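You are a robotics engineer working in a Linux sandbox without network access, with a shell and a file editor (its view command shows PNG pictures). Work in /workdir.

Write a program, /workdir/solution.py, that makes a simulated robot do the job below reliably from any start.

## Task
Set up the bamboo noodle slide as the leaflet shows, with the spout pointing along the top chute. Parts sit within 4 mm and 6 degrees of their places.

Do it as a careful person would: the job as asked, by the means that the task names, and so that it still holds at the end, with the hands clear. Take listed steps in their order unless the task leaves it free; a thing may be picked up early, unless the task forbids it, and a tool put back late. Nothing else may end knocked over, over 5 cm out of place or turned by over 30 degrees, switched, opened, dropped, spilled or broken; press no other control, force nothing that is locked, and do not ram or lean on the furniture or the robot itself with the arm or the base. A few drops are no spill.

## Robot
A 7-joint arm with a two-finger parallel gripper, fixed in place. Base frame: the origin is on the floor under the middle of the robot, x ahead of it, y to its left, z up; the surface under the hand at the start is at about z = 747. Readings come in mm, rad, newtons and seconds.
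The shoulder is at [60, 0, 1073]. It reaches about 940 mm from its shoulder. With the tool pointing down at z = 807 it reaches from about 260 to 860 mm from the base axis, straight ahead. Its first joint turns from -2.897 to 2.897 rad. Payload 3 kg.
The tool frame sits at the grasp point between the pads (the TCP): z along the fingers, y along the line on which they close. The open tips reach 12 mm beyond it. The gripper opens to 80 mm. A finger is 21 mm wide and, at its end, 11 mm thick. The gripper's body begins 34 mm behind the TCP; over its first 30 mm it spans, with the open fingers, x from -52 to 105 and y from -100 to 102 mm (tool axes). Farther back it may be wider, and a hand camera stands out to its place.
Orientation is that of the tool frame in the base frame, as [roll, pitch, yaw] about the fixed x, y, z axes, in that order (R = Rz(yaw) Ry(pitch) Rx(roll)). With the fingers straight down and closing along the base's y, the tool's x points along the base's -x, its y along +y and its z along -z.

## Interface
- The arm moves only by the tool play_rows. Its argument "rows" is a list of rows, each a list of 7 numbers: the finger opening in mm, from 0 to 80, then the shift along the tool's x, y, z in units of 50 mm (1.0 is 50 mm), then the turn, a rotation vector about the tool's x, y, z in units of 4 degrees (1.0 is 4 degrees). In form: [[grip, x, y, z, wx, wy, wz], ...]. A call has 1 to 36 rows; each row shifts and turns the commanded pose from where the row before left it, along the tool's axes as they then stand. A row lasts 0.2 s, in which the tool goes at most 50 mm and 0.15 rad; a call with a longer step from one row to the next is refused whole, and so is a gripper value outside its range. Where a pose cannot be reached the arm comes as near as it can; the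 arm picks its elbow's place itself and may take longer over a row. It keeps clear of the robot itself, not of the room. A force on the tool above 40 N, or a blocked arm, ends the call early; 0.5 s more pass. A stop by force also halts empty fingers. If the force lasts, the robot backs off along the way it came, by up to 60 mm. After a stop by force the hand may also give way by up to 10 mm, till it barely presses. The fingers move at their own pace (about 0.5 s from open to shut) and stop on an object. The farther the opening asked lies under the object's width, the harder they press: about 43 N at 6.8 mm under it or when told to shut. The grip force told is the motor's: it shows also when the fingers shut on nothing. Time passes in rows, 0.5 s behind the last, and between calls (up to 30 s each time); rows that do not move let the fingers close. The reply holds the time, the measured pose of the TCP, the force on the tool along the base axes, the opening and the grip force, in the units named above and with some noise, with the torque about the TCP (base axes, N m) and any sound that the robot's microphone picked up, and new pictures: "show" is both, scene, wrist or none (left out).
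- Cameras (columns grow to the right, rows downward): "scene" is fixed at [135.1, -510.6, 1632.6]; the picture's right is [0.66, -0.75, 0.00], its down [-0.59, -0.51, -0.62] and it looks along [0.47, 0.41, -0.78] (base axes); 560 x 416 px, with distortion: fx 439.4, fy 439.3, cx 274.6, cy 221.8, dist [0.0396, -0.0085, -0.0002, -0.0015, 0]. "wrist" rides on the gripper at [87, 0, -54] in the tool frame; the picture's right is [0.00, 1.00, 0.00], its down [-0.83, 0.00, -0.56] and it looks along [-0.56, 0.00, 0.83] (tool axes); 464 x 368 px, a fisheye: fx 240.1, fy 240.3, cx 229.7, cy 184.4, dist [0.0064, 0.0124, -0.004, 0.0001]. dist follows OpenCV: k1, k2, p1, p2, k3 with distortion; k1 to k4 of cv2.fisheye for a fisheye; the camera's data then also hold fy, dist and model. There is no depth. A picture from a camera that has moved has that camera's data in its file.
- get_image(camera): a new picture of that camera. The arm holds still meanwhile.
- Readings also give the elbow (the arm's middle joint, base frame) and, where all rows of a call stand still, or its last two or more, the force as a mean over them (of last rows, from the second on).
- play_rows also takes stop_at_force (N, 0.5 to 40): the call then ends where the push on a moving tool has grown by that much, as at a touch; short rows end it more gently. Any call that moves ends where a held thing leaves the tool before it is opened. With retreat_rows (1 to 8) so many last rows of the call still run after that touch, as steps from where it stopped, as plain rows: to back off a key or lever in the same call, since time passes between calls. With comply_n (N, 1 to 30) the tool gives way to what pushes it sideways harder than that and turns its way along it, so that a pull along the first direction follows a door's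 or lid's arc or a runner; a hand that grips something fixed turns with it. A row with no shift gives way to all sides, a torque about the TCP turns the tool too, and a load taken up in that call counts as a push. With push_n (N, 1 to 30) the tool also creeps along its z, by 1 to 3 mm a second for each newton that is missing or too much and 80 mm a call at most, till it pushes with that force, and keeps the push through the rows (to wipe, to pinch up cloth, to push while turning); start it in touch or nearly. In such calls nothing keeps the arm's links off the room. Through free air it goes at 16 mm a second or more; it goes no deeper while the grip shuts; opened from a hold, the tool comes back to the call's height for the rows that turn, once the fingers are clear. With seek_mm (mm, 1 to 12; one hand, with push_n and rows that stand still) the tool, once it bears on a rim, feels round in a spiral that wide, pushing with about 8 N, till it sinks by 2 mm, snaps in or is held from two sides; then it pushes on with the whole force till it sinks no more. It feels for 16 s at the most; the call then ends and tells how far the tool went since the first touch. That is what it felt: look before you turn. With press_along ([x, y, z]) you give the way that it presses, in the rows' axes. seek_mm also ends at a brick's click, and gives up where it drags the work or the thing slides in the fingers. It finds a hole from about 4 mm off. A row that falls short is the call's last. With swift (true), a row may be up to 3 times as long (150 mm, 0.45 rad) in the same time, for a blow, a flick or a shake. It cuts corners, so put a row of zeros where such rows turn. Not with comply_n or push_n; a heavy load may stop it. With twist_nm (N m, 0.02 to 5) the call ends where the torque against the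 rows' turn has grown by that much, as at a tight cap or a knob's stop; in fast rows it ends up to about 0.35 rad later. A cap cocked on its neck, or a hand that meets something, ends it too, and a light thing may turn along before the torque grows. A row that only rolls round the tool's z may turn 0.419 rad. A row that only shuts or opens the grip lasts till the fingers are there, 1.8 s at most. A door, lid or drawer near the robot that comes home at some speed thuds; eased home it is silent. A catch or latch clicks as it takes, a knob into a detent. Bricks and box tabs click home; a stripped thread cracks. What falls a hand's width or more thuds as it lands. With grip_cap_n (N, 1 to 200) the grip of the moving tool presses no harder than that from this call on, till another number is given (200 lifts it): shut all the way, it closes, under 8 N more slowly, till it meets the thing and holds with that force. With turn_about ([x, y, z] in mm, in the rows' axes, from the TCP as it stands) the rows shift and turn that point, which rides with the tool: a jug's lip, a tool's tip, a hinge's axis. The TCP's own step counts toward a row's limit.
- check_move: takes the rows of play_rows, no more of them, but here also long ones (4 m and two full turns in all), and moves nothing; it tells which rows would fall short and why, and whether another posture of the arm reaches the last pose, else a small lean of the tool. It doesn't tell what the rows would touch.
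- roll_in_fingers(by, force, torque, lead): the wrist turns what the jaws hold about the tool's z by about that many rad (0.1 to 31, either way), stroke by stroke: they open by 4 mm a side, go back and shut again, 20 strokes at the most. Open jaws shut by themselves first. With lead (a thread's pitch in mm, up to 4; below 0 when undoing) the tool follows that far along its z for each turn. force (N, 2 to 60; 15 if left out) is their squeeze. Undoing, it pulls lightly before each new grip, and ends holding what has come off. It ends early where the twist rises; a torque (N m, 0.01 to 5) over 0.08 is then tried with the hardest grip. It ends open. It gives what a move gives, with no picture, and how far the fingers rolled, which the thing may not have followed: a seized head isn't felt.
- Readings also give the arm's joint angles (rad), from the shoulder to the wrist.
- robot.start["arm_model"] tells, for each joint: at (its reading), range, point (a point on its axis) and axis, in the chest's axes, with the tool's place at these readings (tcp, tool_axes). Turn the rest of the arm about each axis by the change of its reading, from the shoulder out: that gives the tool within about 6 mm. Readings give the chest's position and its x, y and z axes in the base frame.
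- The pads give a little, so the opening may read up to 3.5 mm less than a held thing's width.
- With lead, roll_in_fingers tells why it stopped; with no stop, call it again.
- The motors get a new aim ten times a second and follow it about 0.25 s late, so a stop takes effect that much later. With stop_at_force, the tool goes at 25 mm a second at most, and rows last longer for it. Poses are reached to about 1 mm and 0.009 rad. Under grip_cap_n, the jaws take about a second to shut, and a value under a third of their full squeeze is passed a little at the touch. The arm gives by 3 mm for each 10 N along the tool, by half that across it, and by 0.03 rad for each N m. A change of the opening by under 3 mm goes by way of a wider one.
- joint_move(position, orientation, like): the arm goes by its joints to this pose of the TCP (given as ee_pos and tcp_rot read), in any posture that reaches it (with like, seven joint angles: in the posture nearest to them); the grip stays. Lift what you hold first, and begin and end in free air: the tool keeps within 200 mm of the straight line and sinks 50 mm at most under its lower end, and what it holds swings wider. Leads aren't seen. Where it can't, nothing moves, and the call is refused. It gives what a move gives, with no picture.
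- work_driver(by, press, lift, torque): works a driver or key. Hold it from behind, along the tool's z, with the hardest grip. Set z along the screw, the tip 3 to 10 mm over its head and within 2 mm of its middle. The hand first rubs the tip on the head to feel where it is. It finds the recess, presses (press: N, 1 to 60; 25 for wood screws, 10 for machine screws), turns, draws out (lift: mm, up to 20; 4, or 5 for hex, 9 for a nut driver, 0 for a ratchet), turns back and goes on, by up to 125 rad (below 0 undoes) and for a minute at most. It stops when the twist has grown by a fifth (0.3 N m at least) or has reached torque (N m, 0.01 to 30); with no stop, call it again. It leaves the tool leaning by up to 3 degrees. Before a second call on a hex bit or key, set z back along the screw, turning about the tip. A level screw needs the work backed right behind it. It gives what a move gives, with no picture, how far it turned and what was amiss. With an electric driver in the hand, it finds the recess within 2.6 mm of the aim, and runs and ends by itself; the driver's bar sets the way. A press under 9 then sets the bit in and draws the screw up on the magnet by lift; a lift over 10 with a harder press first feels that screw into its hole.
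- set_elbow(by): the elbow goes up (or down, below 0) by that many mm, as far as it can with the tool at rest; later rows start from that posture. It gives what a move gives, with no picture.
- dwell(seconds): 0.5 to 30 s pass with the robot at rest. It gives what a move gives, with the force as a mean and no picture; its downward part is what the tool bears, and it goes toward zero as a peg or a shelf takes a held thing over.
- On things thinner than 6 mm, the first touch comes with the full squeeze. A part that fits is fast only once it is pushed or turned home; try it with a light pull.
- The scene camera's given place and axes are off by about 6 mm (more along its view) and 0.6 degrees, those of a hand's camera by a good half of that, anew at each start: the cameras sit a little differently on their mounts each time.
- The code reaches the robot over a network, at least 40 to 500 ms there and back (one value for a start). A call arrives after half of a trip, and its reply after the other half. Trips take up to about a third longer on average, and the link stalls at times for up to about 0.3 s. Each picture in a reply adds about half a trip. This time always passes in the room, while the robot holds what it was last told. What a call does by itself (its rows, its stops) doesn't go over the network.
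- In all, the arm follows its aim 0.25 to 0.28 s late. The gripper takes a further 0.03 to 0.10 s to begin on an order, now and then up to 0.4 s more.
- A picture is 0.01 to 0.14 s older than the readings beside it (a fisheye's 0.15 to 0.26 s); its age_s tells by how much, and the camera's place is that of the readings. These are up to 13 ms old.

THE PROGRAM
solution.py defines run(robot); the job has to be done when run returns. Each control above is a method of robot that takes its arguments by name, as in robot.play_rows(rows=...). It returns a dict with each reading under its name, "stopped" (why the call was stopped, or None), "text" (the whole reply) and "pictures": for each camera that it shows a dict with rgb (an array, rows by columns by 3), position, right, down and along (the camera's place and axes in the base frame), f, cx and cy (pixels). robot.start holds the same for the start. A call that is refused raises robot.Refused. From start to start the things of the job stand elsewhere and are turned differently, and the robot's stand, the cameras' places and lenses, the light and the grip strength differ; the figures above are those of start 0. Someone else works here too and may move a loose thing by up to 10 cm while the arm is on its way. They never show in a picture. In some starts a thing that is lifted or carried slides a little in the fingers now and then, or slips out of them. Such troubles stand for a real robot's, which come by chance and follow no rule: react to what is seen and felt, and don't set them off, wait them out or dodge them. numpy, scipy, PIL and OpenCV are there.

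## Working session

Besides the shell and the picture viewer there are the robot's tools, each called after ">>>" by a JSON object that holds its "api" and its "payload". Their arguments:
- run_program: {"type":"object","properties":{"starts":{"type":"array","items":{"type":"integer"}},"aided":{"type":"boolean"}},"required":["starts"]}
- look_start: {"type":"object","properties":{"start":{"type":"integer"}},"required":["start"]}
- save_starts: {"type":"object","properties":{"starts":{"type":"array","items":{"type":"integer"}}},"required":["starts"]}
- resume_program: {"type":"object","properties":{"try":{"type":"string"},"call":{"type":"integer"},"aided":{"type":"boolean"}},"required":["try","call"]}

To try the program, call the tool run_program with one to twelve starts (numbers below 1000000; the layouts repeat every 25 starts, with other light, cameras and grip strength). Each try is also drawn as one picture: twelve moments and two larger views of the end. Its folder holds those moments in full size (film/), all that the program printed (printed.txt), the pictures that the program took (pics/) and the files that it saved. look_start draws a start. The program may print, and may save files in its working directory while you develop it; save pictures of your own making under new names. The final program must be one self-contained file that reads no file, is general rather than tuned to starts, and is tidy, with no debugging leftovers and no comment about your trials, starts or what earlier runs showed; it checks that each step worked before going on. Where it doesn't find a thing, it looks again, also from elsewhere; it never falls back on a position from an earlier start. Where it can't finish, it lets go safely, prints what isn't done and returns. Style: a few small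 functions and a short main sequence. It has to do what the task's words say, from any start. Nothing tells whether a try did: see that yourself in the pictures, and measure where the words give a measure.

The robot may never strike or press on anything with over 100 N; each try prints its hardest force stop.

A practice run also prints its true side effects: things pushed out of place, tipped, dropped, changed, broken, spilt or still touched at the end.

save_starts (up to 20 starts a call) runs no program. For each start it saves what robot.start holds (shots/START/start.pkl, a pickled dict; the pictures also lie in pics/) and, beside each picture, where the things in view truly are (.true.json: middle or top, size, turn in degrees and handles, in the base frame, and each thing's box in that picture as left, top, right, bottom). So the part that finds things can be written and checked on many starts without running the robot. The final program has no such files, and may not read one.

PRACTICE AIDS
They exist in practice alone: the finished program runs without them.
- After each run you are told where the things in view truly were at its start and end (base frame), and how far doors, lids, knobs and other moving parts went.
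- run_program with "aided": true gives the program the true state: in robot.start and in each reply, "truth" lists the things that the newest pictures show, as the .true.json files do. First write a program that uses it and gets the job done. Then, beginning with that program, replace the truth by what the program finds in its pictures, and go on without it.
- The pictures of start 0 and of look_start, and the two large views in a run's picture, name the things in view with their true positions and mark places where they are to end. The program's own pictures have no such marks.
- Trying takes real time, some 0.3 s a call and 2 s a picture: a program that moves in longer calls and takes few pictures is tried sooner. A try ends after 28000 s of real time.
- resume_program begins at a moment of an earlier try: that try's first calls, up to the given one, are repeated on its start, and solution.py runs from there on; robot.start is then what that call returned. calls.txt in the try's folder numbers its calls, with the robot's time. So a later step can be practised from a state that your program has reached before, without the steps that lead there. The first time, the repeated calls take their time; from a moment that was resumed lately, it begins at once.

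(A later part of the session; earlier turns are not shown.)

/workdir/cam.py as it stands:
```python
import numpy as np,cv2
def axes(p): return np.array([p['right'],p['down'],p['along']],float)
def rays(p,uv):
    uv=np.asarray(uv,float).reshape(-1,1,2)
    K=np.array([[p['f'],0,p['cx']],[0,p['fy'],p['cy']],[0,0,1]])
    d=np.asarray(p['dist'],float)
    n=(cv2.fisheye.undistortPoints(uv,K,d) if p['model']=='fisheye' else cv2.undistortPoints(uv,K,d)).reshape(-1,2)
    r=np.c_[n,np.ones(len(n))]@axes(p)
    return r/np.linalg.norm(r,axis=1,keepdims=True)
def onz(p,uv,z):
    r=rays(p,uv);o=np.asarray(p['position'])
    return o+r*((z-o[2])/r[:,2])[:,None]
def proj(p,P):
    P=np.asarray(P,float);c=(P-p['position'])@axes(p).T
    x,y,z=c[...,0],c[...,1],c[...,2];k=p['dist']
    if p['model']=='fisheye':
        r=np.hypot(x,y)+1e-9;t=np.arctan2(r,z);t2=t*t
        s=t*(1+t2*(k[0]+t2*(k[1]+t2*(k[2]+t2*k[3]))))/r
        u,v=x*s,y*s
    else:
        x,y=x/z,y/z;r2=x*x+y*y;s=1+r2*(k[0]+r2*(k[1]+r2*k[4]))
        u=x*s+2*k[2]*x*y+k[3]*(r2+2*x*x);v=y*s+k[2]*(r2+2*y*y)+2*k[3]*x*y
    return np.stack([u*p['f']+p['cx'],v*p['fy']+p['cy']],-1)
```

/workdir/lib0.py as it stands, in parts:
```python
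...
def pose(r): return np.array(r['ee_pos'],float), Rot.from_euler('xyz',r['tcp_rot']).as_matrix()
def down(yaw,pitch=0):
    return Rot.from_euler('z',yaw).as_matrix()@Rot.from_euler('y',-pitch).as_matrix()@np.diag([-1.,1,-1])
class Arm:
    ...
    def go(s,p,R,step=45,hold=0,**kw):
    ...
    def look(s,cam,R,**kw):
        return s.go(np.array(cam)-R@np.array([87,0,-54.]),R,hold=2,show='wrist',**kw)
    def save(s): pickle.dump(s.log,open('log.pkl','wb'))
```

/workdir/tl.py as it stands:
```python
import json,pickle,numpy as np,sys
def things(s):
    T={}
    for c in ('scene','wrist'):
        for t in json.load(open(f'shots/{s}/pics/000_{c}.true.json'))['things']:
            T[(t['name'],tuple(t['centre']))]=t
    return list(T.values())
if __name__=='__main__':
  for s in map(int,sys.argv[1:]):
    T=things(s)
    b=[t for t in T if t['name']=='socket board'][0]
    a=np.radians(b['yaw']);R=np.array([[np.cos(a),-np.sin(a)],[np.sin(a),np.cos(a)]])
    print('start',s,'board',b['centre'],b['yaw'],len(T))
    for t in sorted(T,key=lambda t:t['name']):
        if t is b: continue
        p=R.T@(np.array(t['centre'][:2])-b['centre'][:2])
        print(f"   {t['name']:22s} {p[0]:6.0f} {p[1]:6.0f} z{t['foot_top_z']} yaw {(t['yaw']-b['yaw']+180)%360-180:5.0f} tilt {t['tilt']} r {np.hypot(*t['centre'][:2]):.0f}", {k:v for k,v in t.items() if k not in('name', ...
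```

>>> {"api": "run_program", "payload": {"starts": [0], "aided": true}}

```text
start 0: the program ran to its end; ended at 31 s after 13 calls; force stops 0; side effects: none; picture: runs/004_start0/film.png
truly, at the start (base frame, mm): socket board middle [591.0, 0.0, 760.0], turned -90.0 degrees; shortest bamboo post middle [861.0, 4.0, 782.0], turned -39.0 degrees; shortest bamboo post middle [776.0, -233.0, 782.0], turned -169.0 degrees; short bamboo post middle [759.0, 0.0, 809.0], turned -90.0 degrees; short bamboo post middle [760.0, -168.0, 809.0], turned -90.0 degrees; tall bamboo post middle [758.0, 168.0, 832.0], turned -90.0 degrees; tall bamboo post middle [759.0, -56.0, 832.0], turned -90.0 degrees; tallest bamboo post middle [759.0, 56.0, 857.0], turned -90.0 degrees; long bamboo chute middle [581.0, 264.0, 777.0], turned 2.0 degrees; short bamboo chute middle [608.0, 343.0, 776.0], turned -180.0 degrees; long bamboo chute middle [660.0, 414.0, 777.0], turned 179.0 degrees; bamboo dipping cup middle [768.0, -383.0, 774.0], turned -85.0 degrees; bamboo dipping cup middle [620.0, -421.0, 774.0], turned 9.0 degrees; bamboo spout cup middle [498.0, -430.0, 786.0], turned -83.0 degrees; small cedar tub middle [521.0, -293.0, 772.0], turned -114.0 degrees; woven noodle sieve middle [678.0, -278.0, 768.0], turned -93.0 degrees
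truly, at the end (base frame, mm): socket board middle [591.0, 0.0, 760.0], turned -90.0 degrees; shortest bamboo post middle [861.0, 4.0, 782.0], turned -39.0 degrees; shortest bamboo post middle [776.0, -233.0, 782.0], turned -169.0 degrees; short bamboo post middle [760.0, -168.0, 809.0], turned -90.0 degrees; tall bamboo post middle [758.0, 168.0, 832.0], turned -90.0 degrees; tall bamboo post middle [759.0, -56.0, 832.0], turned -90.0 degrees; long bamboo chute middle [581.0, 264.0, 777.0], turned 2.0 degrees; short bamboo chute middle [608.0, 343.0, 776.0], turned -180.0 degrees; long bamboo chute middle [660.0, 414.0, 777.0], turned 179.0 degrees; bamboo dipping cup middle [768.0, -383.0, 774.0], turned -85.0 degrees; bamboo dipping cup middle [620.0, -421.0, 774.0], turned 9.0 degrees; bamboo spout cup middle [498.0, -430.0, 786.0], turned -83.0 degrees; small cedar tub middle [521.0, -293.0, 772.0], turned -114.0 degrees; woven noodle sieve middle [678.0, -278.0, 768.0], turned -93.0 degrees; leaflet middle [918.0, -351.0, 880.0], turned -92.0 degrees; post holder middle [759.0, 0.0, 757.0], turned -90.0 degrees
go [ 500    0 1120] err [-1.3  1.9 -3.2] [ 0.02 -0.   -0.02] None [-0.4, 0.2, -0.9] t 3.2
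go [ 724.9 -311.5 1044.3] err [1.4 2.  6. ] [-0.08  0.03  0.07] None [1.3, 0.3, -0.3] t 7.3
t: 7.3
ee_pos: [726.3, -309.5, 1050.3]
tcp_rot: [-3.14, 0.436, 2.974]
wrist_force: [1.3, 0.3, -0.3]
mean force: [0.17, -0.19, -0.01]
moment: [-0.01, -0.03, 0.0]
gripper_width: 80.0
finger_force: 0.1
joint angles: [0.023, 0.461, -0.545, 1.691, 0.552, 0.682, -0.625]
elbow: [262.9, -39.1, 1325.4]
joints allow a turn about the tool's z of: [2.967, -3.84]
chest position: [-0.0, 0.0, 1073.0]
chest axes: [[1.0, 0.0, 0.0], [0.0, 1.0, 0.0], [0.0, 0.0, 1.0]]
go [ 920.3 -177.6 1017. ] err [ 1.  -3.1 -2. ] [ 0.17 -0.13  0.03] None [-0.6, 0.3, 0.4] t 10.6
go [ 901.8 -286.  1017. ] err [13.4 80.1 -1.6] [ 0.19 -0.01  0.03] None [-0.5, 0.1, -0.4] t 13.0
go [ 883.2 -394.4 1017. ] err [ 23.3 153.   -1.3] [ 0.17 -0.13  0.08] None [0.1, -0.5, 0.2] t 14.8
go [ 864.7 -502.8 1017. ] err [ 37.9 249.8  -2.2] [ 0.07 -0.11 -0.02] None [0.0, 0.5, -0.2] t 16.5
go [ 829.4 -496.8  965.6] err [ 36.9 142.   29.6] [ 0.05 -0.22 -0.02] None [0.5, 0.4, 0.2] t 18.3
go [ 847.9 -388.4  965.6] err [0.4 0.2 2.5] [ 0.07 -0.11 -0.02] None [0.8, 0.5, -0.7] t 20.3
go [ 866.5 -280.   965.6] err [ 0.8  0.7 -2.3] [-0.17  0.11 -0.09] None [0.0, 0.6, -0.2] t 22.5
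go [ 883.3 -181.4  965.6] err [-2.  -0.1 -0. ] [-0.17  0.11 -0.09] None [-0.5, -0.2, 0.2] t 24.7
go [ 855.2 -278.   886.9] err [ 5.1 15.2 11. ] [-0.45 -2.1   0.1 ] None [0.0, 0.4, -0.6] t 27.4
go [ 836.6 -386.4  886.9] err [ 19.4 112.5  10.4] [-0.32 -2.06  0.12] None [0.0, -0.2, 0.1] t 28.9
go [ 818.1 -494.9  886.9] err [ 33.8 210.8   9.4] [-0.37 -1.99  0.11] None [-0.5, -0.2, 0.3] t 30.3
```

```bash
cd /workdir; ls runs/004_start0 runs/004_start0/pics; cat runs/004_start0/calls.txt | cut -c1-200; cat > unw.py <<'E'
import pickle,cv2,numpy as np,sys
from cam import *
L=pickle.load(open(sys.argv[1]+'/log.pkl','rb'))
ims=[cv2.resize(r['pictures']['wrist']['rgb'][::-1,::-1,::-1],None,fx=1.2,fy=1.2,interpolation=cv2.INTER_CUBIC) for r in L]
while len(ims)%3: ims.append(ims[0]*0)
cv2.imwrite('v/a.png',np.vstack([np.hstack(ims[i:i+3]) for i in range(0,len(ims),3)]))
E
python3 unw.py runs/004_start0
```

```text
runs/004_start0:
calls.txt
film
film.png
log.pkl
pics
printed.txt
solution.py

runs/004_start0/pics:
000_scene.json
000_scene.png
000_wrist.json
000_wrist.png
002_wrist.json
002_wrist.png
004_wrist.json
004_wrist.png
005_wrist.json
005_wrist.png
007_wrist.json
007_wrist.png
008_wrist.json
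008_wrist.png
009_wrist.json
009_wrist.png
010_wrist.json
010_wrist.png
012_wrist.json
012_wrist.png
013_wrist.json
013_wrist.png
014_wrist.json
014_wrist.png
016_wrist.json
016_wrist.png
017_wrist.json
017_wrist.png
1 3.2 s play_rows
2 7.3 s play_rows
3 10.6 s play_rows
4 13.0 s play_rows
5 14.8 s play_rows
6 16.5 s play_rows
7 18.3 s play_rows
8 20.3 s play_rows
9 22.5 s play_rows
10 24.7 s play_rows
11 27.4 s play_rows
12 28.9 s play_rows
13 30.3 s play_rows
```

View /workdir/v/a.png

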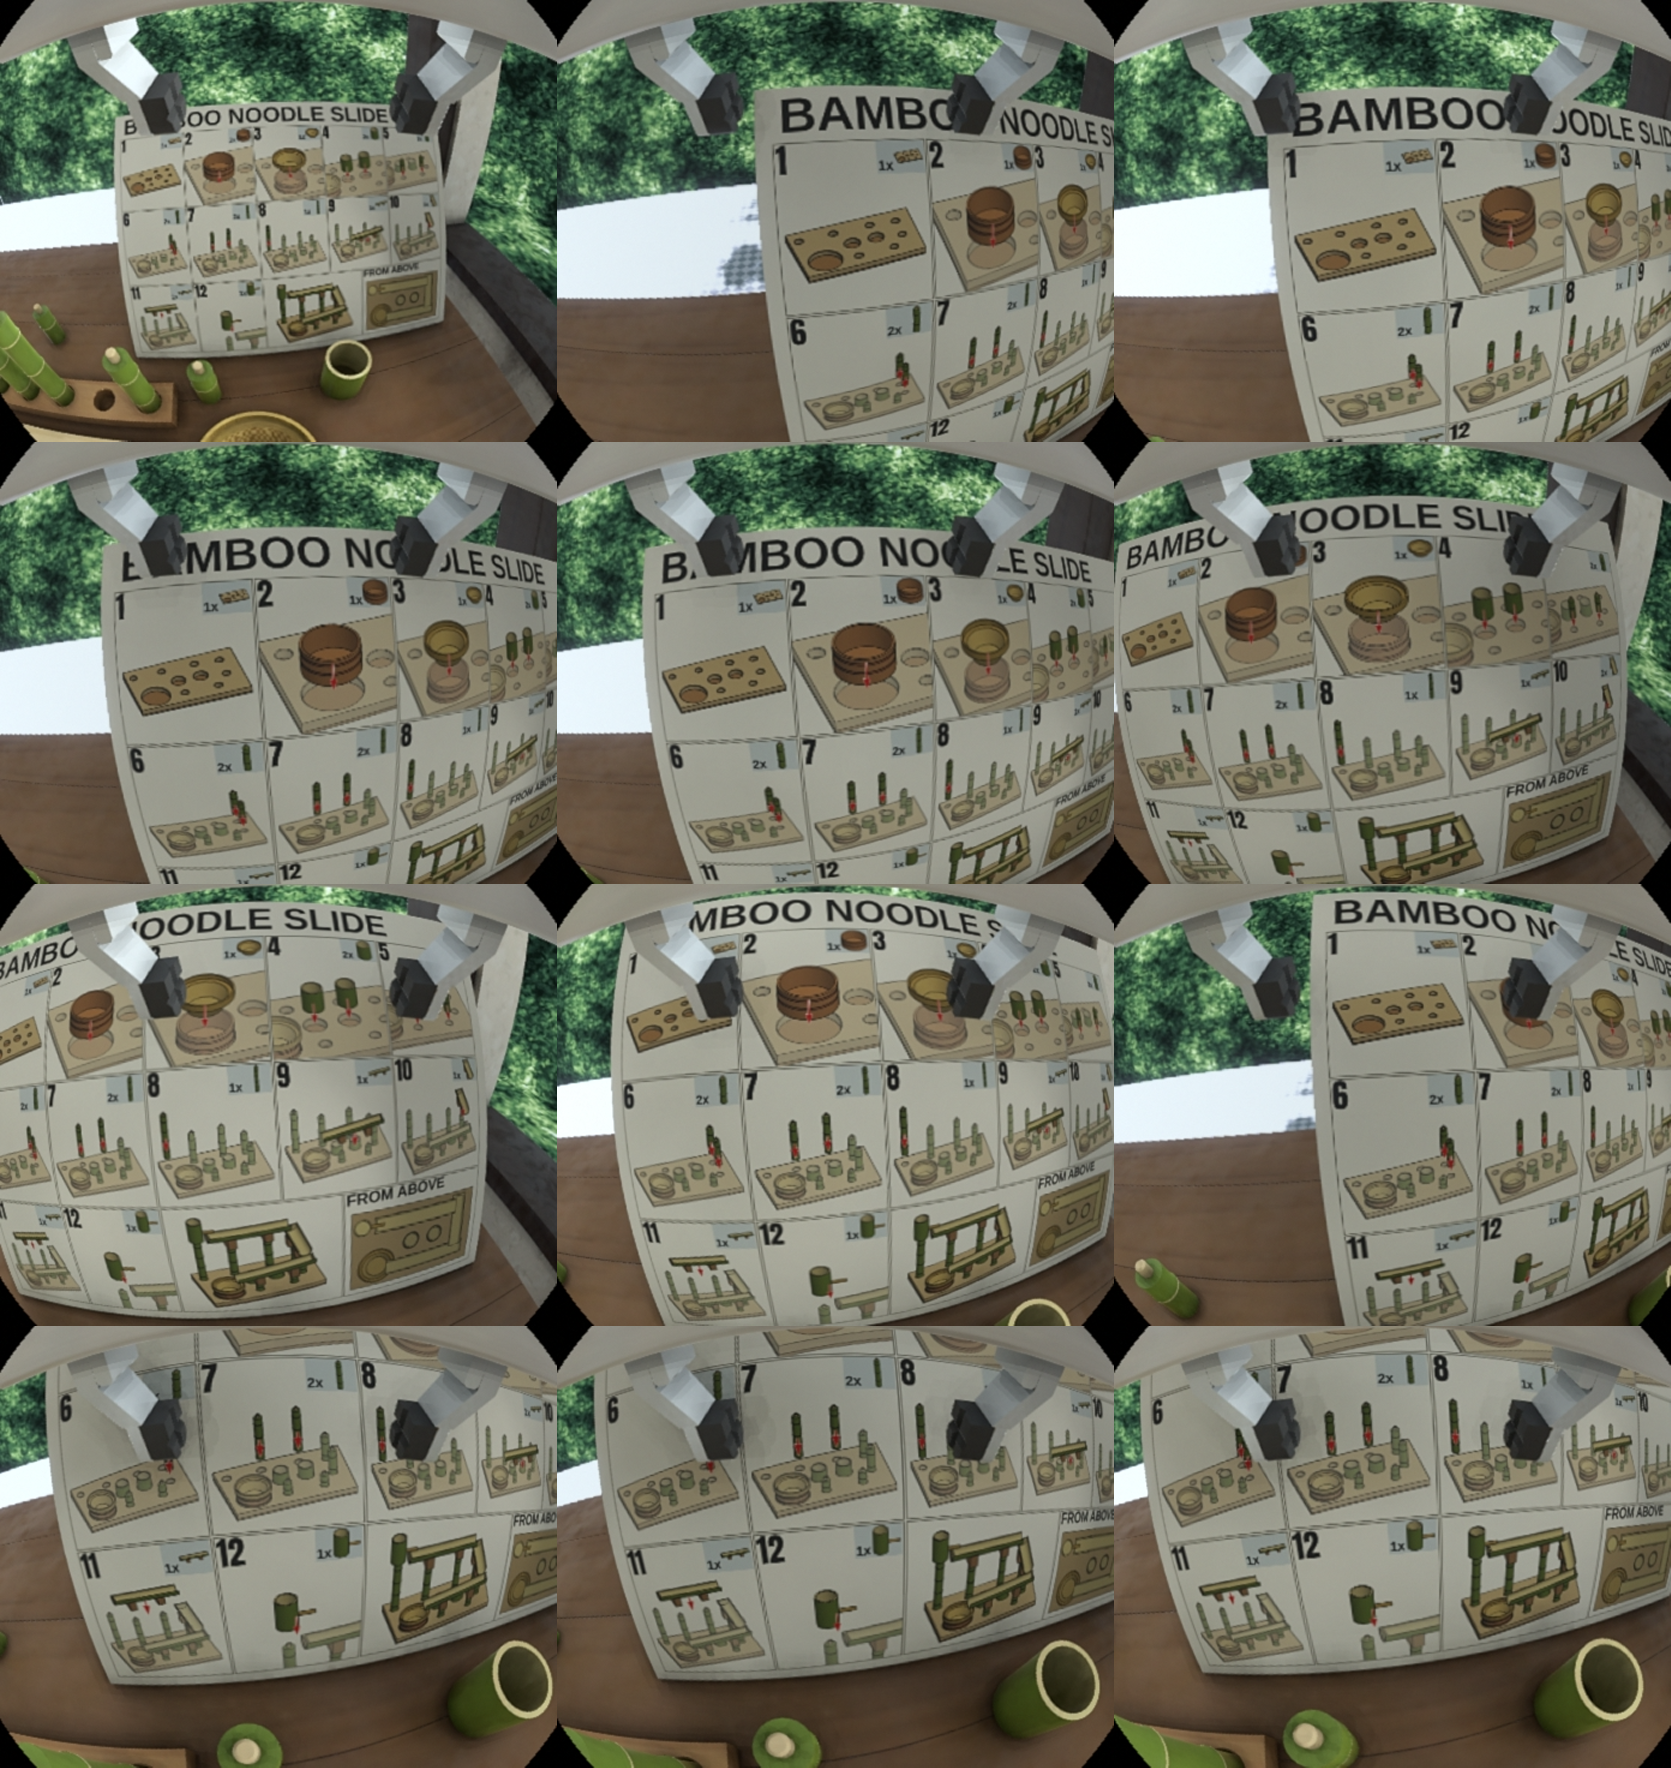

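```bash
cd /workdir; python3 - <<'E'
import pickle
L=pickle.load(open('runs/004_start0/log.pkl','rb'))
seen={}
for r in L:
    tr=r['truth']
    for t in (tr['things'] if isinstance(tr,dict) and 'things' in tr else tr): seen[str(t.get('name')) if isinstance(t,dict) else t]=t
for t in seen.values(): print(t)
print(L[0].keys())
E
python3 tl.py $(seq 6 24) | grep -E "start|shortest|chute" | awk '{printf "%s ", $0; if (/start/) print ""}' | sed 's/bamboo//g; s/z\[[^]]*\]//g; s/tilt 0//g; s/  */ /g' | sed 's/start/\nstart/g'
```

```text
{'name': 'socket board', 'centre': [591.0, 0.0, 760.0], 'size': [400.0, 240.0, 26.0], 'yaw': -90.0, 'tilt': 0, 'foot_top_z': [747.0, 773.0]}
{'name': 'shortest bamboo post', 'centre': [776.0, -233.0, 782.0], 'size': [26.0, 26.0, 70.0], 'yaw': -169.0, 'tilt': 0, 'foot_top_z': [747.0, 817.0]}
{'name': 'short bamboo post', 'centre': [760.0, -168.0, 809.0], 'size': [26.0, 26.0, 116.0], 'yaw': -90.0, 'tilt': 0, 'foot_top_z': [751.0, 867.0]}
{'name': 'tall bamboo post', 'centre': [759.0, -56.0, 832.0], 'size': [26.0, 26.0, 162.0], 'yaw': -90.0, 'tilt': 0, 'foot_top_z': [751.0, 913.0]}
{'name': 'tallest bamboo post', 'centre': [759.0, 56.0, 857.0], 'size': [26.0, 26.0, 212.0], 'yaw': -90.0, 'tilt': 0, 'foot_top_z': [751.0, 963.0]}
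{'name': 'long bamboo chute', 'centre': [660.0, 414.0, 777.0], 'size': [270.0, 50.0, 60.0], 'yaw': 179.0, 'tilt': 0, 'foot_top_z': [747.0, 807.0]}
{'name': 'short bamboo chute', 'centre': [608.0, 343.0, 776.0], 'size': [170.0, 50.0, 57.0], 'yaw': -180.0, 'tilt': 0, 'foot_top_z': [747.0, 804.0]}
{'name': 'bamboo dipping cup', 'centre': [620.0, -421.0, 774.0], 'size': [48.0, 48.0, 55.0], 'yaw': 9.0, 'tilt': 0, 'foot_top_z': [747.0, 802.0]}
{'name': 'bamboo spout cup', 'centre': [498.0, -430.0, 786.0], 'size': [86.0, 48.0, 78.0], 'yaw': -83.0, 'tilt': 0, 'foot_top_z': [747.0, 825.0]}
{'name': 'small cedar tub', 'centre': [521.0, -293.0, 772.0], 'size': [104.0, 104.0, 50.0], 'yaw': -114.0, 'tilt': 0, 'foot_top_z': [747.0, 797.0]}
{'name': 'woven noodle sieve', 'centre': [678.0, -278.0, 768.0], 'size': [112.0, 112.0, 42.0], 'yaw': -93.0, 'tilt': 0, 'foot_top_z': [747.0, 789.0]}
dict_keys(['stopped', 'text', 't', 'ee_pos', 'tcp_rot', 'wrist_force', 'mean force', 'moment', 'gripper_width', 'finger_force', 'joint angles', 'elbow', "joints allow a turn about the tool's z of", 'chest position', 'chest axes', 'truth', 'pictures'])

start 6 board [378.0, 367.0, 760.0] -45.0 16 
 long chute -524 110 yaw 96 r 819 long chute -438 4 yaw -88 r 684 short chute -315 -45 yaw -117 r 571 shortest post -237 138 yaw -151 r 703 shortest post -2 289 yaw -47 r 816 
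start 7 board [370.0, 456.0, 760.0] -47.0 16 
 long chute -255 5 yaw 95 r 676 long chute -475 -10 yaw -121 r 798 short chute -335 -1 yaw -90 r 714 shortest post -14 300 yaw 145 r 887 shortest post -85 234 yaw 152 r 832 
start 8 board [364.0, 444.0, 760.0] -47.0 16 
 long chute -257 4 yaw 93 r 663 long chute -519 29 yaw -102 r 844 short chute -386 -38 yaw 84 r 704 shortest post -99 276 yaw -148 r 863 shortest post -1 267 yaw -149 r 840 
start 9 board [436.0, 441.0, 760.0] -42.0 16 
 long chute -257 43 yaw 87 r 701 long chute -440 103 yaw 90 r 831 short chute -327 55 yaw -89 r 738 shortest post -276 232 yaw 132 r 886 shortest post -5 257 yaw 25 r 876 
start 10 board [355.0, 444.0, 760.0] -41.0 16 
 long chute -257 39 yaw 89 r 669 long chute -334 74 yaw -91 r 735 short chute -439 81 yaw 69 r 797 shortest post -137 266 yaw 163 r 850 shortest post 106 286 yaw 176 r 858 
start 11 board [317.0, 389.0, 760.0] -45.0 16 
 long chute -272 40 yaw 91 r 628 long chute -490 152 yaw -63 r 847 short chute -351 25 yaw -94 r 661 shortest post -252 313 yaw -139 r 867 shortest post 20 270 yaw -123 r 770 
start 12 board [394.0, 399.0, 760.0] -48.0 16 
 long chute -268 16 yaw 95 r 650 long chute -461 77 yaw -94 r 806 short chute -366 30 yaw -94 r 712 shortest post 39 285 yaw 24 r 845 shortest post -141 318 yaw 40 r 895 
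start 13 board [399.0, 415.0, 760.0] -49.0 16 
 long chute -266 39 yaw 94 r 689 long chute -449 -7 yaw -87 r 756 short chute -346 61 yaw -78 r 748 shortest post 62 235 yaw 142 r 809 shortest post -141 246 yaw 3 r 842 
start 14 board [384.0, 445.0, 760.0] -47.0 16 
 long chute -270 -2 yaw 98 r 671 long chute -489 35 yaw 94 r 830 short chute -369 3 yaw -91 r 730 shortest post -12 235 yaw -108 r 823 shortest post 281 214 yaw 111 r 827 
start 15 board [439.0, 418.0, 760.0] -46.0 16 
 long chute -525 19 yaw 89 r 814 long chute -452 114 yaw -90 r 849 short chute -320 1 yaw -78 r 684 shortest post -297 254 yaw -21 r 908 shortest post 223 203 yaw -123 r 841 
start 16 board [522.0, -47.0, 760.0] -92.0 16 
 long chute -269 10 yaw 94 r 585 long chute -504 91 yaw -89 r 777 short chute -366 -8 yaw 86 r 616 shortest post -64 287 yaw 3 r 811 shortest post 13 314 yaw 63 r 838 
start 17 board [618.0, 140.0, 760.0] -84.0 16 
 long chute -272 45 yaw 85 r 758 long chute -469 144 yaw 91 r 945 short chute -371 51 yaw -96 r 813 shortest post -308 234 yaw -32 r 945 shortest post 34 258 yaw -31 r 888 
start 18 board [360.0, 451.0, 760.0] -42.0 16 
 long chute -246 81 yaw 88 r 714 long chute -474 11 yaw -132 r 776 short chute -324 42 yaw -93 r 714 shortest post -180 247 yaw 63 r 851 shortest post 21 270 yaw 10 r 846 
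start 19 board [354.0, 436.0, 760.0] -47.0 16 
 long chute -259 46 yaw 91 r 690 long chute -509 28 yaw 76 r 827 short chute -359 101 yaw -102 r 789 shortest post -174 288 yaw 47 r 881 shortest post -53 289 yaw 99 r 855 
start 20 board [336.0, 461.0, 760.0] -49.0 16 
 long chute -273 28 yaw 92 r 708 long chute -520 -55 yaw -135 r 818 short chute -348 6 yaw -86 r 737 shortest post -129 258 yaw 102 r 853 shortest post 194 245 yaw -74 r 803 
start 21 board [444.0, 354.0, 760.0] -48.0 16 
 long chute -276 3 yaw 97 r 619 long chute -494 49 yaw 79 r 769 short chute -363 5 yaw -82 r 660 shortest post -178 253 yaw 33 r 833 shortest post 14 277 yaw -174 r 845 
start 22 board [392.0, 404.0, 760.0] -42.0 16 
 long chute -257 35 yaw 85 r 642 long chute -381 36 yaw -100 r 699 short chute -503 84 yaw -86 r 806 shortest post -269 236 yaw -106 r 836 shortest post -50 282 yaw -121 r 845 
start 23 board [556.0, 78.0, 760.0] -89.0 16 
 long chute -282 158 yaw 96 r 797 long chute -393 98 yaw 94 r 801 short chute -543 106 yaw -81 r 903 shortest post -129 303 yaw 114 r 883 shortest post 214 192 yaw 168 r 764 
start 24 board [639.0, 8.0, 760.0] -90.0 16 
 long chute -267 76 yaw 90 r 766 long chute -480 -6 yaw -122 r 799 short chute -339 -13 yaw -93 r 716 shortest post 52 268 yaw -4 r 908 shortest post -9 236 yaw -64 r 875 
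```

```bash
cd /workdir; python3 -c "
import pickle,numpy as np
from cam import *
d=pickle.load(open('shots/5/start.pkl','rb'));p=d['pictures']['scene']
print(onz(p,[[358,190],[470,320]],747)); print(p['position'],p['along'],p['right'])
print(d['arm_model'])
for s in range(25):
  d=pickle.load(open(f'shots/{s}/start.pkl','rb'));print(s,d['arm_model']['point'][0],d['pictures']['scene']['position'],d['tcp_rot'],end=' | ')
"
cat lib0.py > solution.py; cat >> solution.py <<'E'
def run(robot):
    a=Arm(robot)
    p=robot.start['pictures']['scene']
    from numpy import array
    def onz(uv):
        K=np.array([[p['f'],0,p['cx']],[0,p['fy'],p['cy']],[0,0,1]])
        n=cv2.undistortPoints(np.array([[uv]],float),K,np.array(p['dist'])).ravel()
        r=n[0]*p['right']+n[1]*p['down']+p['along']
        return p['position']+r*(747-p['position'][2])/r[2]
    A=onz([358,190]);B=onz([470,320])
    u=(B-A)/np.linalg.norm(B-A);n=np.array([-u[1],u[0],0]);yaw=np.arctan2(n[1],n[0])
    up=n*np.sin(.38)+np.array([0,0,1])*np.cos(.38)
    a.go([400,300,1120],down(0))
    R=down(yaw,np.radians(28))
    al=R@np.array([-.56,0,.83])
    a.look(A+u*225+up*170-al*300,R)
    for h,d,xs in ((200,145,(310,400)),(125,145,(400,310)),(50,150,(280,380))):
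        if h==50: R=down(yaw,np.radians(12)); al=R@np.array([-.56,0,.83])
        for x in xs:
            a.look(A+u*x+up*h-al*d,R)
    a.go([500,150,1120],down(0))
    # hand close-ups
    c=p['position']+p['along']*430
    c[2]=1080
    yaw0=np.arctan2(p['along'][1],p['along'][0])-np.pi
    for dy in (0,np.pi/2,np.pi):
        a.go(c,down(yaw0+dy),hold=2,show='both')
    a.save()
E
```

```text
[[504.77384203 617.86135622 747.        ]
 [801.85197471 312.82341971 747.        ]]
[ 722.8 -341.2 1416.7] [-0.3261  0.7103 -0.6238] [0.9088 0.4172 0.    ]
{'at': [1.2891, -0.10158, 0.01885, 2.2527, 0.00227, 0.99065, 1.30638], 'range': [[-2.86234, 2.86234], [-1.72788, 1.72788], [-2.86234, 2.86234], [0.10472, 3.03687], [-2.86234, 2.86234], [-0.57596, 3.12414], [-3.64774, 2.07694]], 'point': [[60.0, 0.0, 0.0], [60.0, 0.0, 0.0], [51.1, -30.8, 314.4], [72.4, 48.5, 322.7], [167.9, 402.2, 181.2], [167.9, 402.2, 181.2], [190.9, 487.1, 74.2]], 'axis': [[0.0, 0.0, 1.0], [-0.9606, 0.278, 0.0], [-0.0282, -0.0974, 0.9948], [-0.9656, 0.2599, -0.0019], [0.2184, 0.8073, -0.5483], [-0.9653, 0.2611, -0.0001], [0.0, -0.0002, -1.0]], 'slides': [False, False, False, False, False, False, False], 'tcp': [190.9, 487.1, -25.8], 'tool_axes': [[-1.0, -0.0002, 0.0], [-0.0002, 1.0, -0.0002], [0.0, -0.0002, -1.0]]}
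0 [60.0, 0.0, 0.0] [ 135.1 -510.6 1632.6] [-3.142, 0.0, -3.142] | 1 [60.0, 0.0, 0.0] [-314.6  475.  1503.4] [-3.142, 0.0, 3.142] | 2 [60.0, 0.0, 0.0] [-617.4 1002.1 2275.6] [-3.141, 0.0, -3.141] | 3 [60.0, 0.0, 0.0] [ 162.  -650.1 2021.4] [3.141, 0.0, 3.142] | 4 [60.0, 0.0, 0.0] [-967.2  514.5 2044.8] [-3.141, 0.0, 3.142] | 5 [60.0, 0.0, 0.0] [ 722.8 -341.2 1416.7] [-3.141, 0.0, -3.142] | 6 [60.0, 0.0, 0.0] [ 576.3 -736.4 1752.5] [-3.141, 0.0, 3.142] | 7 [60.0, 0.0, 0.0] [ 553.2 -638.  1723.6] [-3.141, 0.0, -3.142] | 8 [60.0, 0.0, 0.0] [ 837.2 -315.5 1456.4] [-3.142, 0.0, 3.141] | 9 [60.0, 0.0, 0.0] [ 519.5 -156.8 1728.9] [3.142, 0.0, 3.141] | 10 [60.0, 0.0, 0.0] [-486.   613.2 1449.4] [-3.141, 0.0, -3.142] | 11 [60.0, 0.0, 0.0] [-259.2  446.  1774.8] [-3.142, 0.0, 3.141] | 12 [60.0, 0.0, 0.0] [ 540.8 -425.2 1481.8] [3.142, 0.0, -3.142] | 13 [60.0, 0.0, 0.0] [-316.   686.4 1532.6] [-3.142, 0.0, -3.141] | 14 [60.0, 0.0, 0.0] [ 445.1 -313.1 1686.5] [-3.142, 0.0, -3.141] | 15 [60.0, 0.0, 0.0] [ 892.9 -226.1 1569.9] [-3.141, 0.0, -3.142] | 16 [60.0, 0.0, 0.0] [ 184.  -650.6 1686.6] [3.141, 0.0, -3.141] | 17 [60.0, 0.0, 0.0] [  307.3 -1012.8  1620.4] [-3.141, 0.0, -3.14] | 18 [60.0, 0.0, 0.0] [ 635.2 -500.  1852.4] [3.142, 0.0, -3.142] | 19 [60.0, 0.0, 0.0] [ 547.  -159.3 1742.6] [3.141, 0.0, 3.141] | 20 [60.0, 0.0, 0.0] [-709.3  913.4 1841. ] [-3.142, 0.0, 3.142] | 21 [60.0, 0.0, 0.0] [1011.7 -351.  1497.3] [3.141, 0.0, 3.141] | 22 [60.0, 0.0, 0.0] [-267.4  592.  1732.9] [-3.142, 0.0, -3.142] | 23 [60.0, 0.0, 0.0] [ 105.7 1067.4 1768.3] [3.141, 0.0, 3.141] | 24 [60.0, 0.0, 0.0] [ 266.5 -592.9 1713. ] [-3.141, 0.0, 3.142] | 
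```

>>> {"api": "run_program", "payload": {"starts": [5], "aided": true}}

```text
start 5: the program ran to its end; ended at 32 s after 12 calls; force stops 0; side effects: none; picture: runs/005_start5/film.png
truly, at the start (base frame, mm): socket board middle [251.0, 416.0, 760.0], turned -42.0 degrees; shortest bamboo post middle [347.0, 726.0, 782.0], turned -105.0 degrees; shortest bamboo post middle [717.0, 212.0, 782.0], turned 65.0 degrees; short bamboo post middle [413.0, 547.0, 809.0], turned -44.0 degrees; short bamboo post middle [533.0, 430.0, 809.0], turned -44.0 degrees; tall bamboo post middle [293.0, 665.0, 832.0], turned -44.0 degrees; tall bamboo post middle [453.0, 508.0, 832.0], turned -44.0 degrees; tallest bamboo post middle [373.0, 586.0, 857.0], turned -44.0 degrees; long bamboo chute middle [98.0, 610.0, 777.0], turned 45.0 degrees; short bamboo chute middle [-6.0, 655.0, 776.0], turned -129.0 degrees; long bamboo chute middle [-68.0, 757.0, 777.0], turned -138.0 degrees; bamboo dipping cup middle [620.0, 158.0, 774.0], turned 117.0 degrees; bamboo dipping cup middle [670.0, 336.0, 774.0], turned 43.0 degrees; bamboo spout cup middle [584.0, 49.0, 786.0], turned -6.0 degrees; small cedar tub middle [428.0, 144.0, 772.0], turned -67.0 degrees; woven noodle sieve middle [552.0, 280.0, 768.0], turned -36.0 degrees
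truly, at the end (base frame, mm): socket board middle [251.0, 416.0, 760.0], turned -42.0 degrees; shortest bamboo post middle [347.0, 726.0, 782.0], turned -105.0 degrees; shortest bamboo post middle [717.0, 212.0, 782.0], turned 65.0 degrees; short bamboo post middle [413.0, 547.0, 809.0], turned -44.0 degrees; short bamboo post middle [533.0, 430.0, 809.0], turned -44.0 degrees; tall bamboo post middle [293.0, 665.0, 832.0], turned -44.0 degrees; tall bamboo post middle [453.0, 508.0, 832.0], turned -44.0 degrees; tallest bamboo post middle [373.0, 586.0, 857.0], turned -44.0 degrees; long bamboo chute middle [98.0, 610.0, 777.0], turned 45.0 degrees; short bamboo chute middle [-6.0, 655.0, 776.0], turned -129.0 degrees; long bamboo chute middle [-68.0, 757.0, 777.0], turned -138.0 degrees; bamboo dipping cup middle [620.0, 158.0, 774.0], turned 117.0 degrees; bamboo dipping cup middle [670.0, 336.0, 774.0], turned 43.0 degrees; bamboo spout cup middle [584.0, 49.0, 786.0], turned -6.0 degrees; small cedar tub middle [428.0, 144.0, 772.0], turned -67.0 degrees; woven noodle sieve middle [552.0, 280.0, 768.0], turned -36.0 degrees
go [ 400  300 1120] err [ 0.  -0.2 -2. ] [0.09 0.23 0.09] None [-0.2, 0.8, -0.8] t 2.1
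go [ 590.1  386.9 1039. ] err [ 0.1 -0.4  2.6] [-0.12 -0.14 -0.02] None [-0.1, 0.4, -0.2] t 4.9
go [755.6 429.4 994. ] err [0.8 0.6 3. ] [-0.04 -0.22 -0.07] None [-0.4, 0.1, 0.5] t 7.2
go [818.4 364.9 994. ] err [-0.7  1.8 -3. ] [0.1  0.23 0.09] None [0.7, 0.3, -0.1] t 9.1
go [798.4 345.5 924.4] err [ 0.8 -1.4  0.5] [-0.19 -0.21 -0.01] None [0.4, -0.3, -0.1] t 11.0
go [735.6 410.  924.4] err [ 0.3  1.5 -1.6] [ 0.17  0.3  -0.14] None [-0.3, -0.5, 0.1] t 13.0
go [705. 422. 863.] err [-0.1 -1.3  0.7] [-0.2  -0.16  0.2 ] None [0.4, 0.3, -0.8] t 15.0
go [774.8 350.4 863. ] err [-0.1 -1.1  1.2] [ 0.21 -0.08 -0.3 ] None [-0.5, -0.5, -0.3] t 17.1
go [ 500  150 1120] err [-0.3 -2.  -1.6] [ 0.03 -0.11  0.44] None [0.1, 0.2, -0.2] t 20.2
go [ 582.6  -35.8 1080. ] err [-0.9 -0.3  2. ] [ 0.08  0.39 -0.24] None [-0.2, 0.5, -0.4] t 23.4
go [ 582.6  -35.8 1080. ] err [ 0.   1.9 -1.1] [-0.16 -0.14  0.13] None [0.5, 0.3, 0.0] t 27.4
go [ 582.6  -35.8 1080. ] err [ 0.3 -0.9 -0.1] [ 0.14 -0.04 -0.15] None [-0.4, -0.3, 0.4] t 31.5
```

```bash
cd /workdir; python3 - <<'E'
import pickle,cv2,numpy as np,sys
from cam import *
L=pickle.load(open('runs/005_start5/log.pkl','rb'))
ims=[cv2.resize(r['pictures']['wrist']['rgb'][::-1,::-1,::-1],None,fx=1.7,fy=1.7,interpolation=cv2.INTER_CUBIC) for r in [L[i] for i in (2,3,5,6)]]
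cv2.imwrite('v/a.png',np.vstack([np.hstack(ims[i:i+2]) for i in range(0,len(ims),2)]))
ims=[r['pictures']['scene']['rgb'][:,:,::-1] for r in L[7:]]
cv2.imwrite('v/b.png',np.hstack(ims))
E
```

```text
(no output)
```

View /workdir/v/a.png

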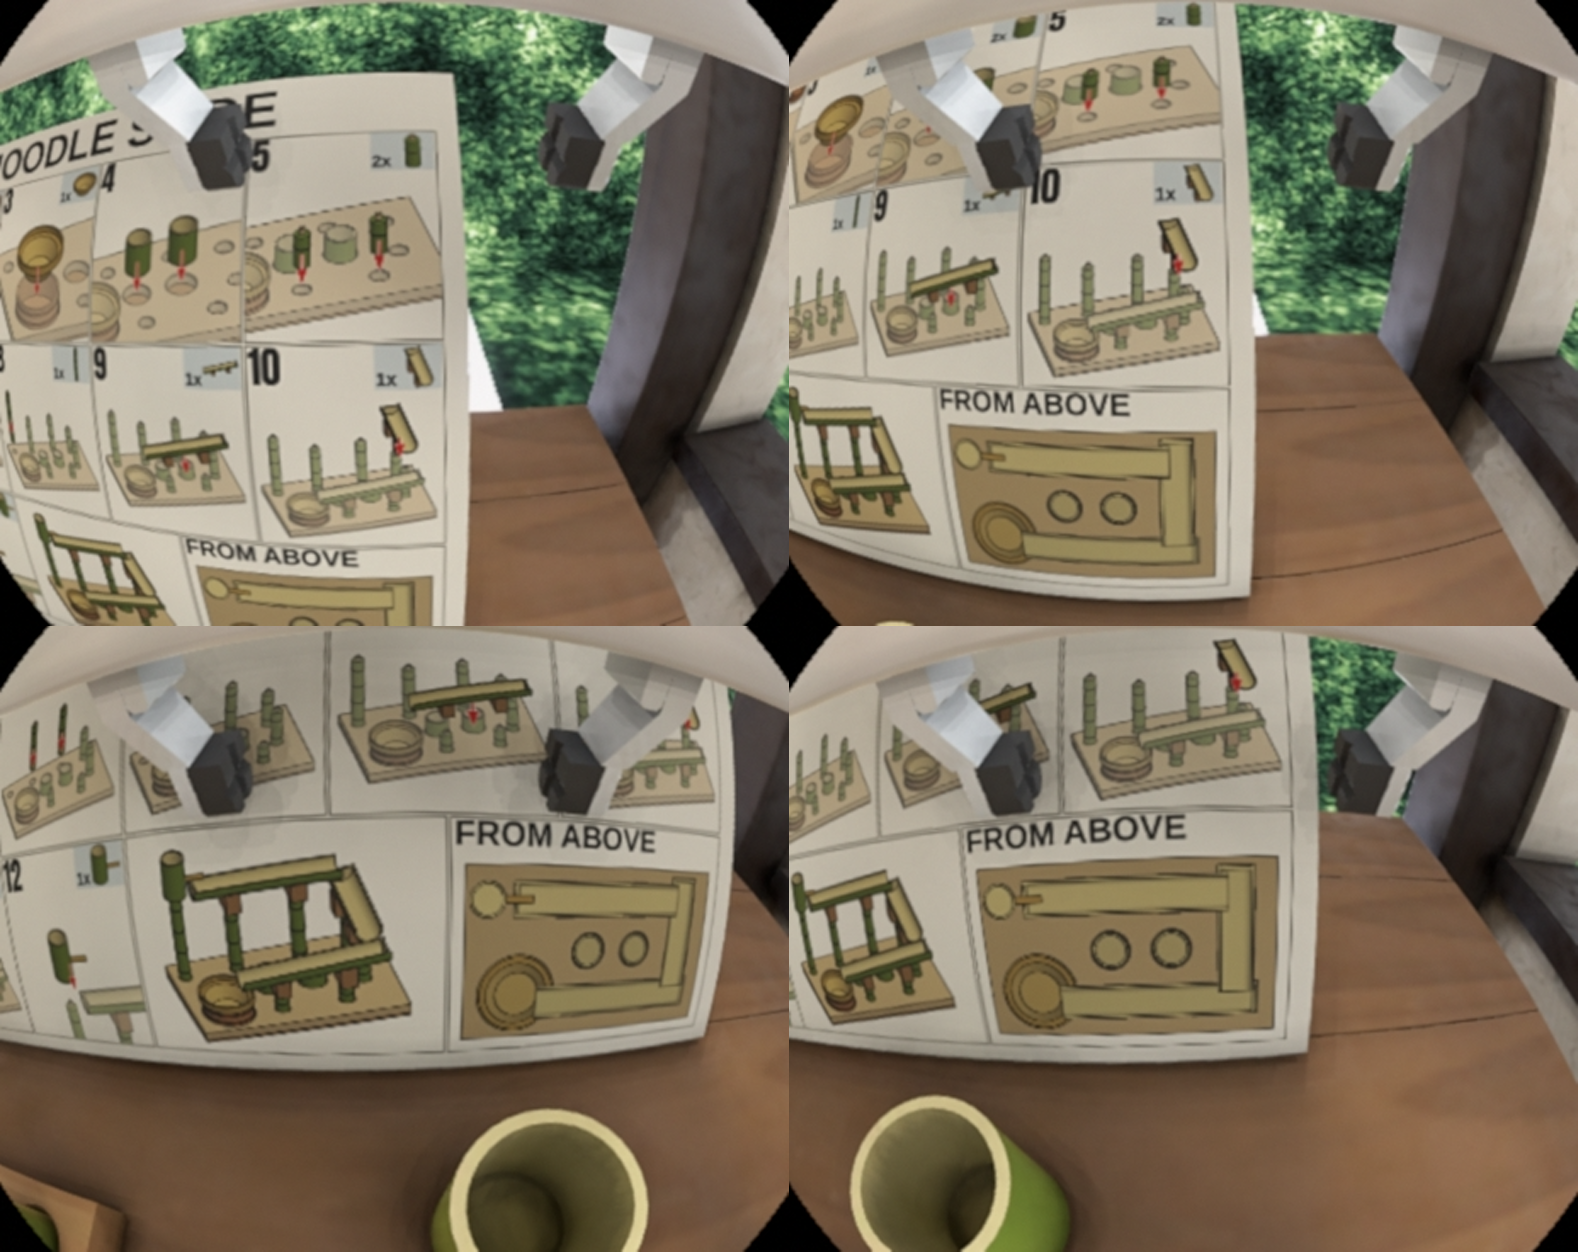

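View /workdir/v/b.png

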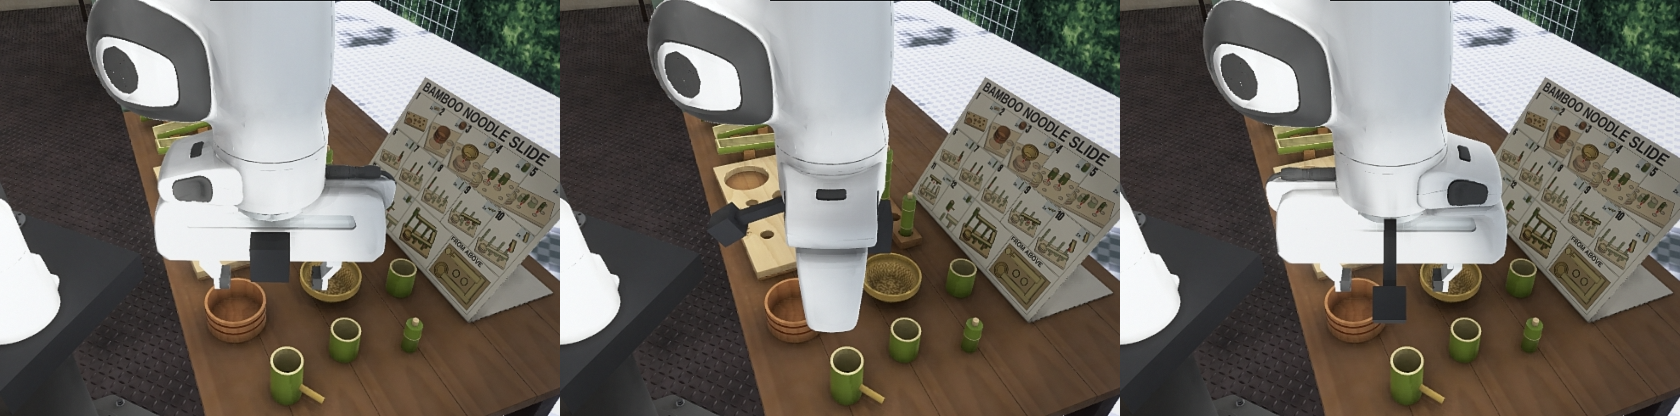

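```bash
cd /workdir; cat lib0.py > solution.py; cat >> solution.py <<'E'
def run(robot):
    a=Arm(robot)
    # start 0: board at 591,0
    a.go([480,0,1080],down(0),hold=2,show='wrist')
    for i in range(3): a.go([480,0,1080],down(0))
    for i in range(2):
        r=robot.play_rows(rows=[[80,0,0,0,0,0,0]]);print(r['ee_pos'],r['t'])
    for i in range(6):
        r=robot.play_rows(rows=[[80,0.01,0,0,0,0,0]]);print(r['ee_pos'],r['t'])
    for i in range(6):
        r=robot.play_rows(rows=[[80,-0.01,0,0,0,0,0]]);print(r['ee_pos'],r['t'])
    for i in range(4):
        r=robot.play_rows(rows=[[80,0,0,0.01,0,0,0]]);print(r['ee_pos'],r['t'])
    for i in range(4):
        r=robot.play_rows(rows=[[80,0,0,-0.01,0,0,0]]);print(r['ee_pos'],r['t'])
    a.last=r
    for c,yaw,pitch in (([560,0,1050],0,-30),([591,0,1050],1.3,-30),([591,0,1050],-1.3,-30),([560,-110,960],0,-25),([560,0,960],0,-25),([560,110,960],0,-25),
                        ([500,100,900],0,-10),([500,-100,900],0,-10),([600,-130,900],0,-10),([600,130,900],0,-10)):
        a.look(c,down(yaw,np.radians(pitch)))
    a.go([520,100,1000],down(0))
    # chutes from the side, above, the ends
    for c,yaw,pitch in (([590,100,890],1.57,15),([520,120,870],1.57,15),([640,120,870],1.57,15),([590,260,1000],1.57,-30),([620,343,980],1.57,-30),([380,264,870],0,0),([400,343,880],0,0)):
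        a.go(pose(a.last)[0]*[1,1,0]+[0,0,960],pose(a.last)[1])
        R=down(yaw,np.radians(pitch))
        a.go((np.array(c)-R@[87,0,-54])*[1,1,0]+[0,0,960],R)
        a.look(c,R)
    a.go([480,200,1050],down(0))
    for c,yaw,pitch in (([430,-293,930],0,-10),([590,-278,930],0,-10),([410,-430,930],0,-10),([500,-300,900],-1.57,0),([591,-120,880],-1.57,10)):
        a.go(pose(a.last)[0]*[1,1,0]+[0,0,960],pose(a.last)[1])
        R=down(yaw,np.radians(pitch))
        a.go((np.array(c)-R@[87,0,-54])*[1,1,0]+[0,0,960],R)
        a.look(c,R)
    a.save()
E
```

```text
(no output)
```

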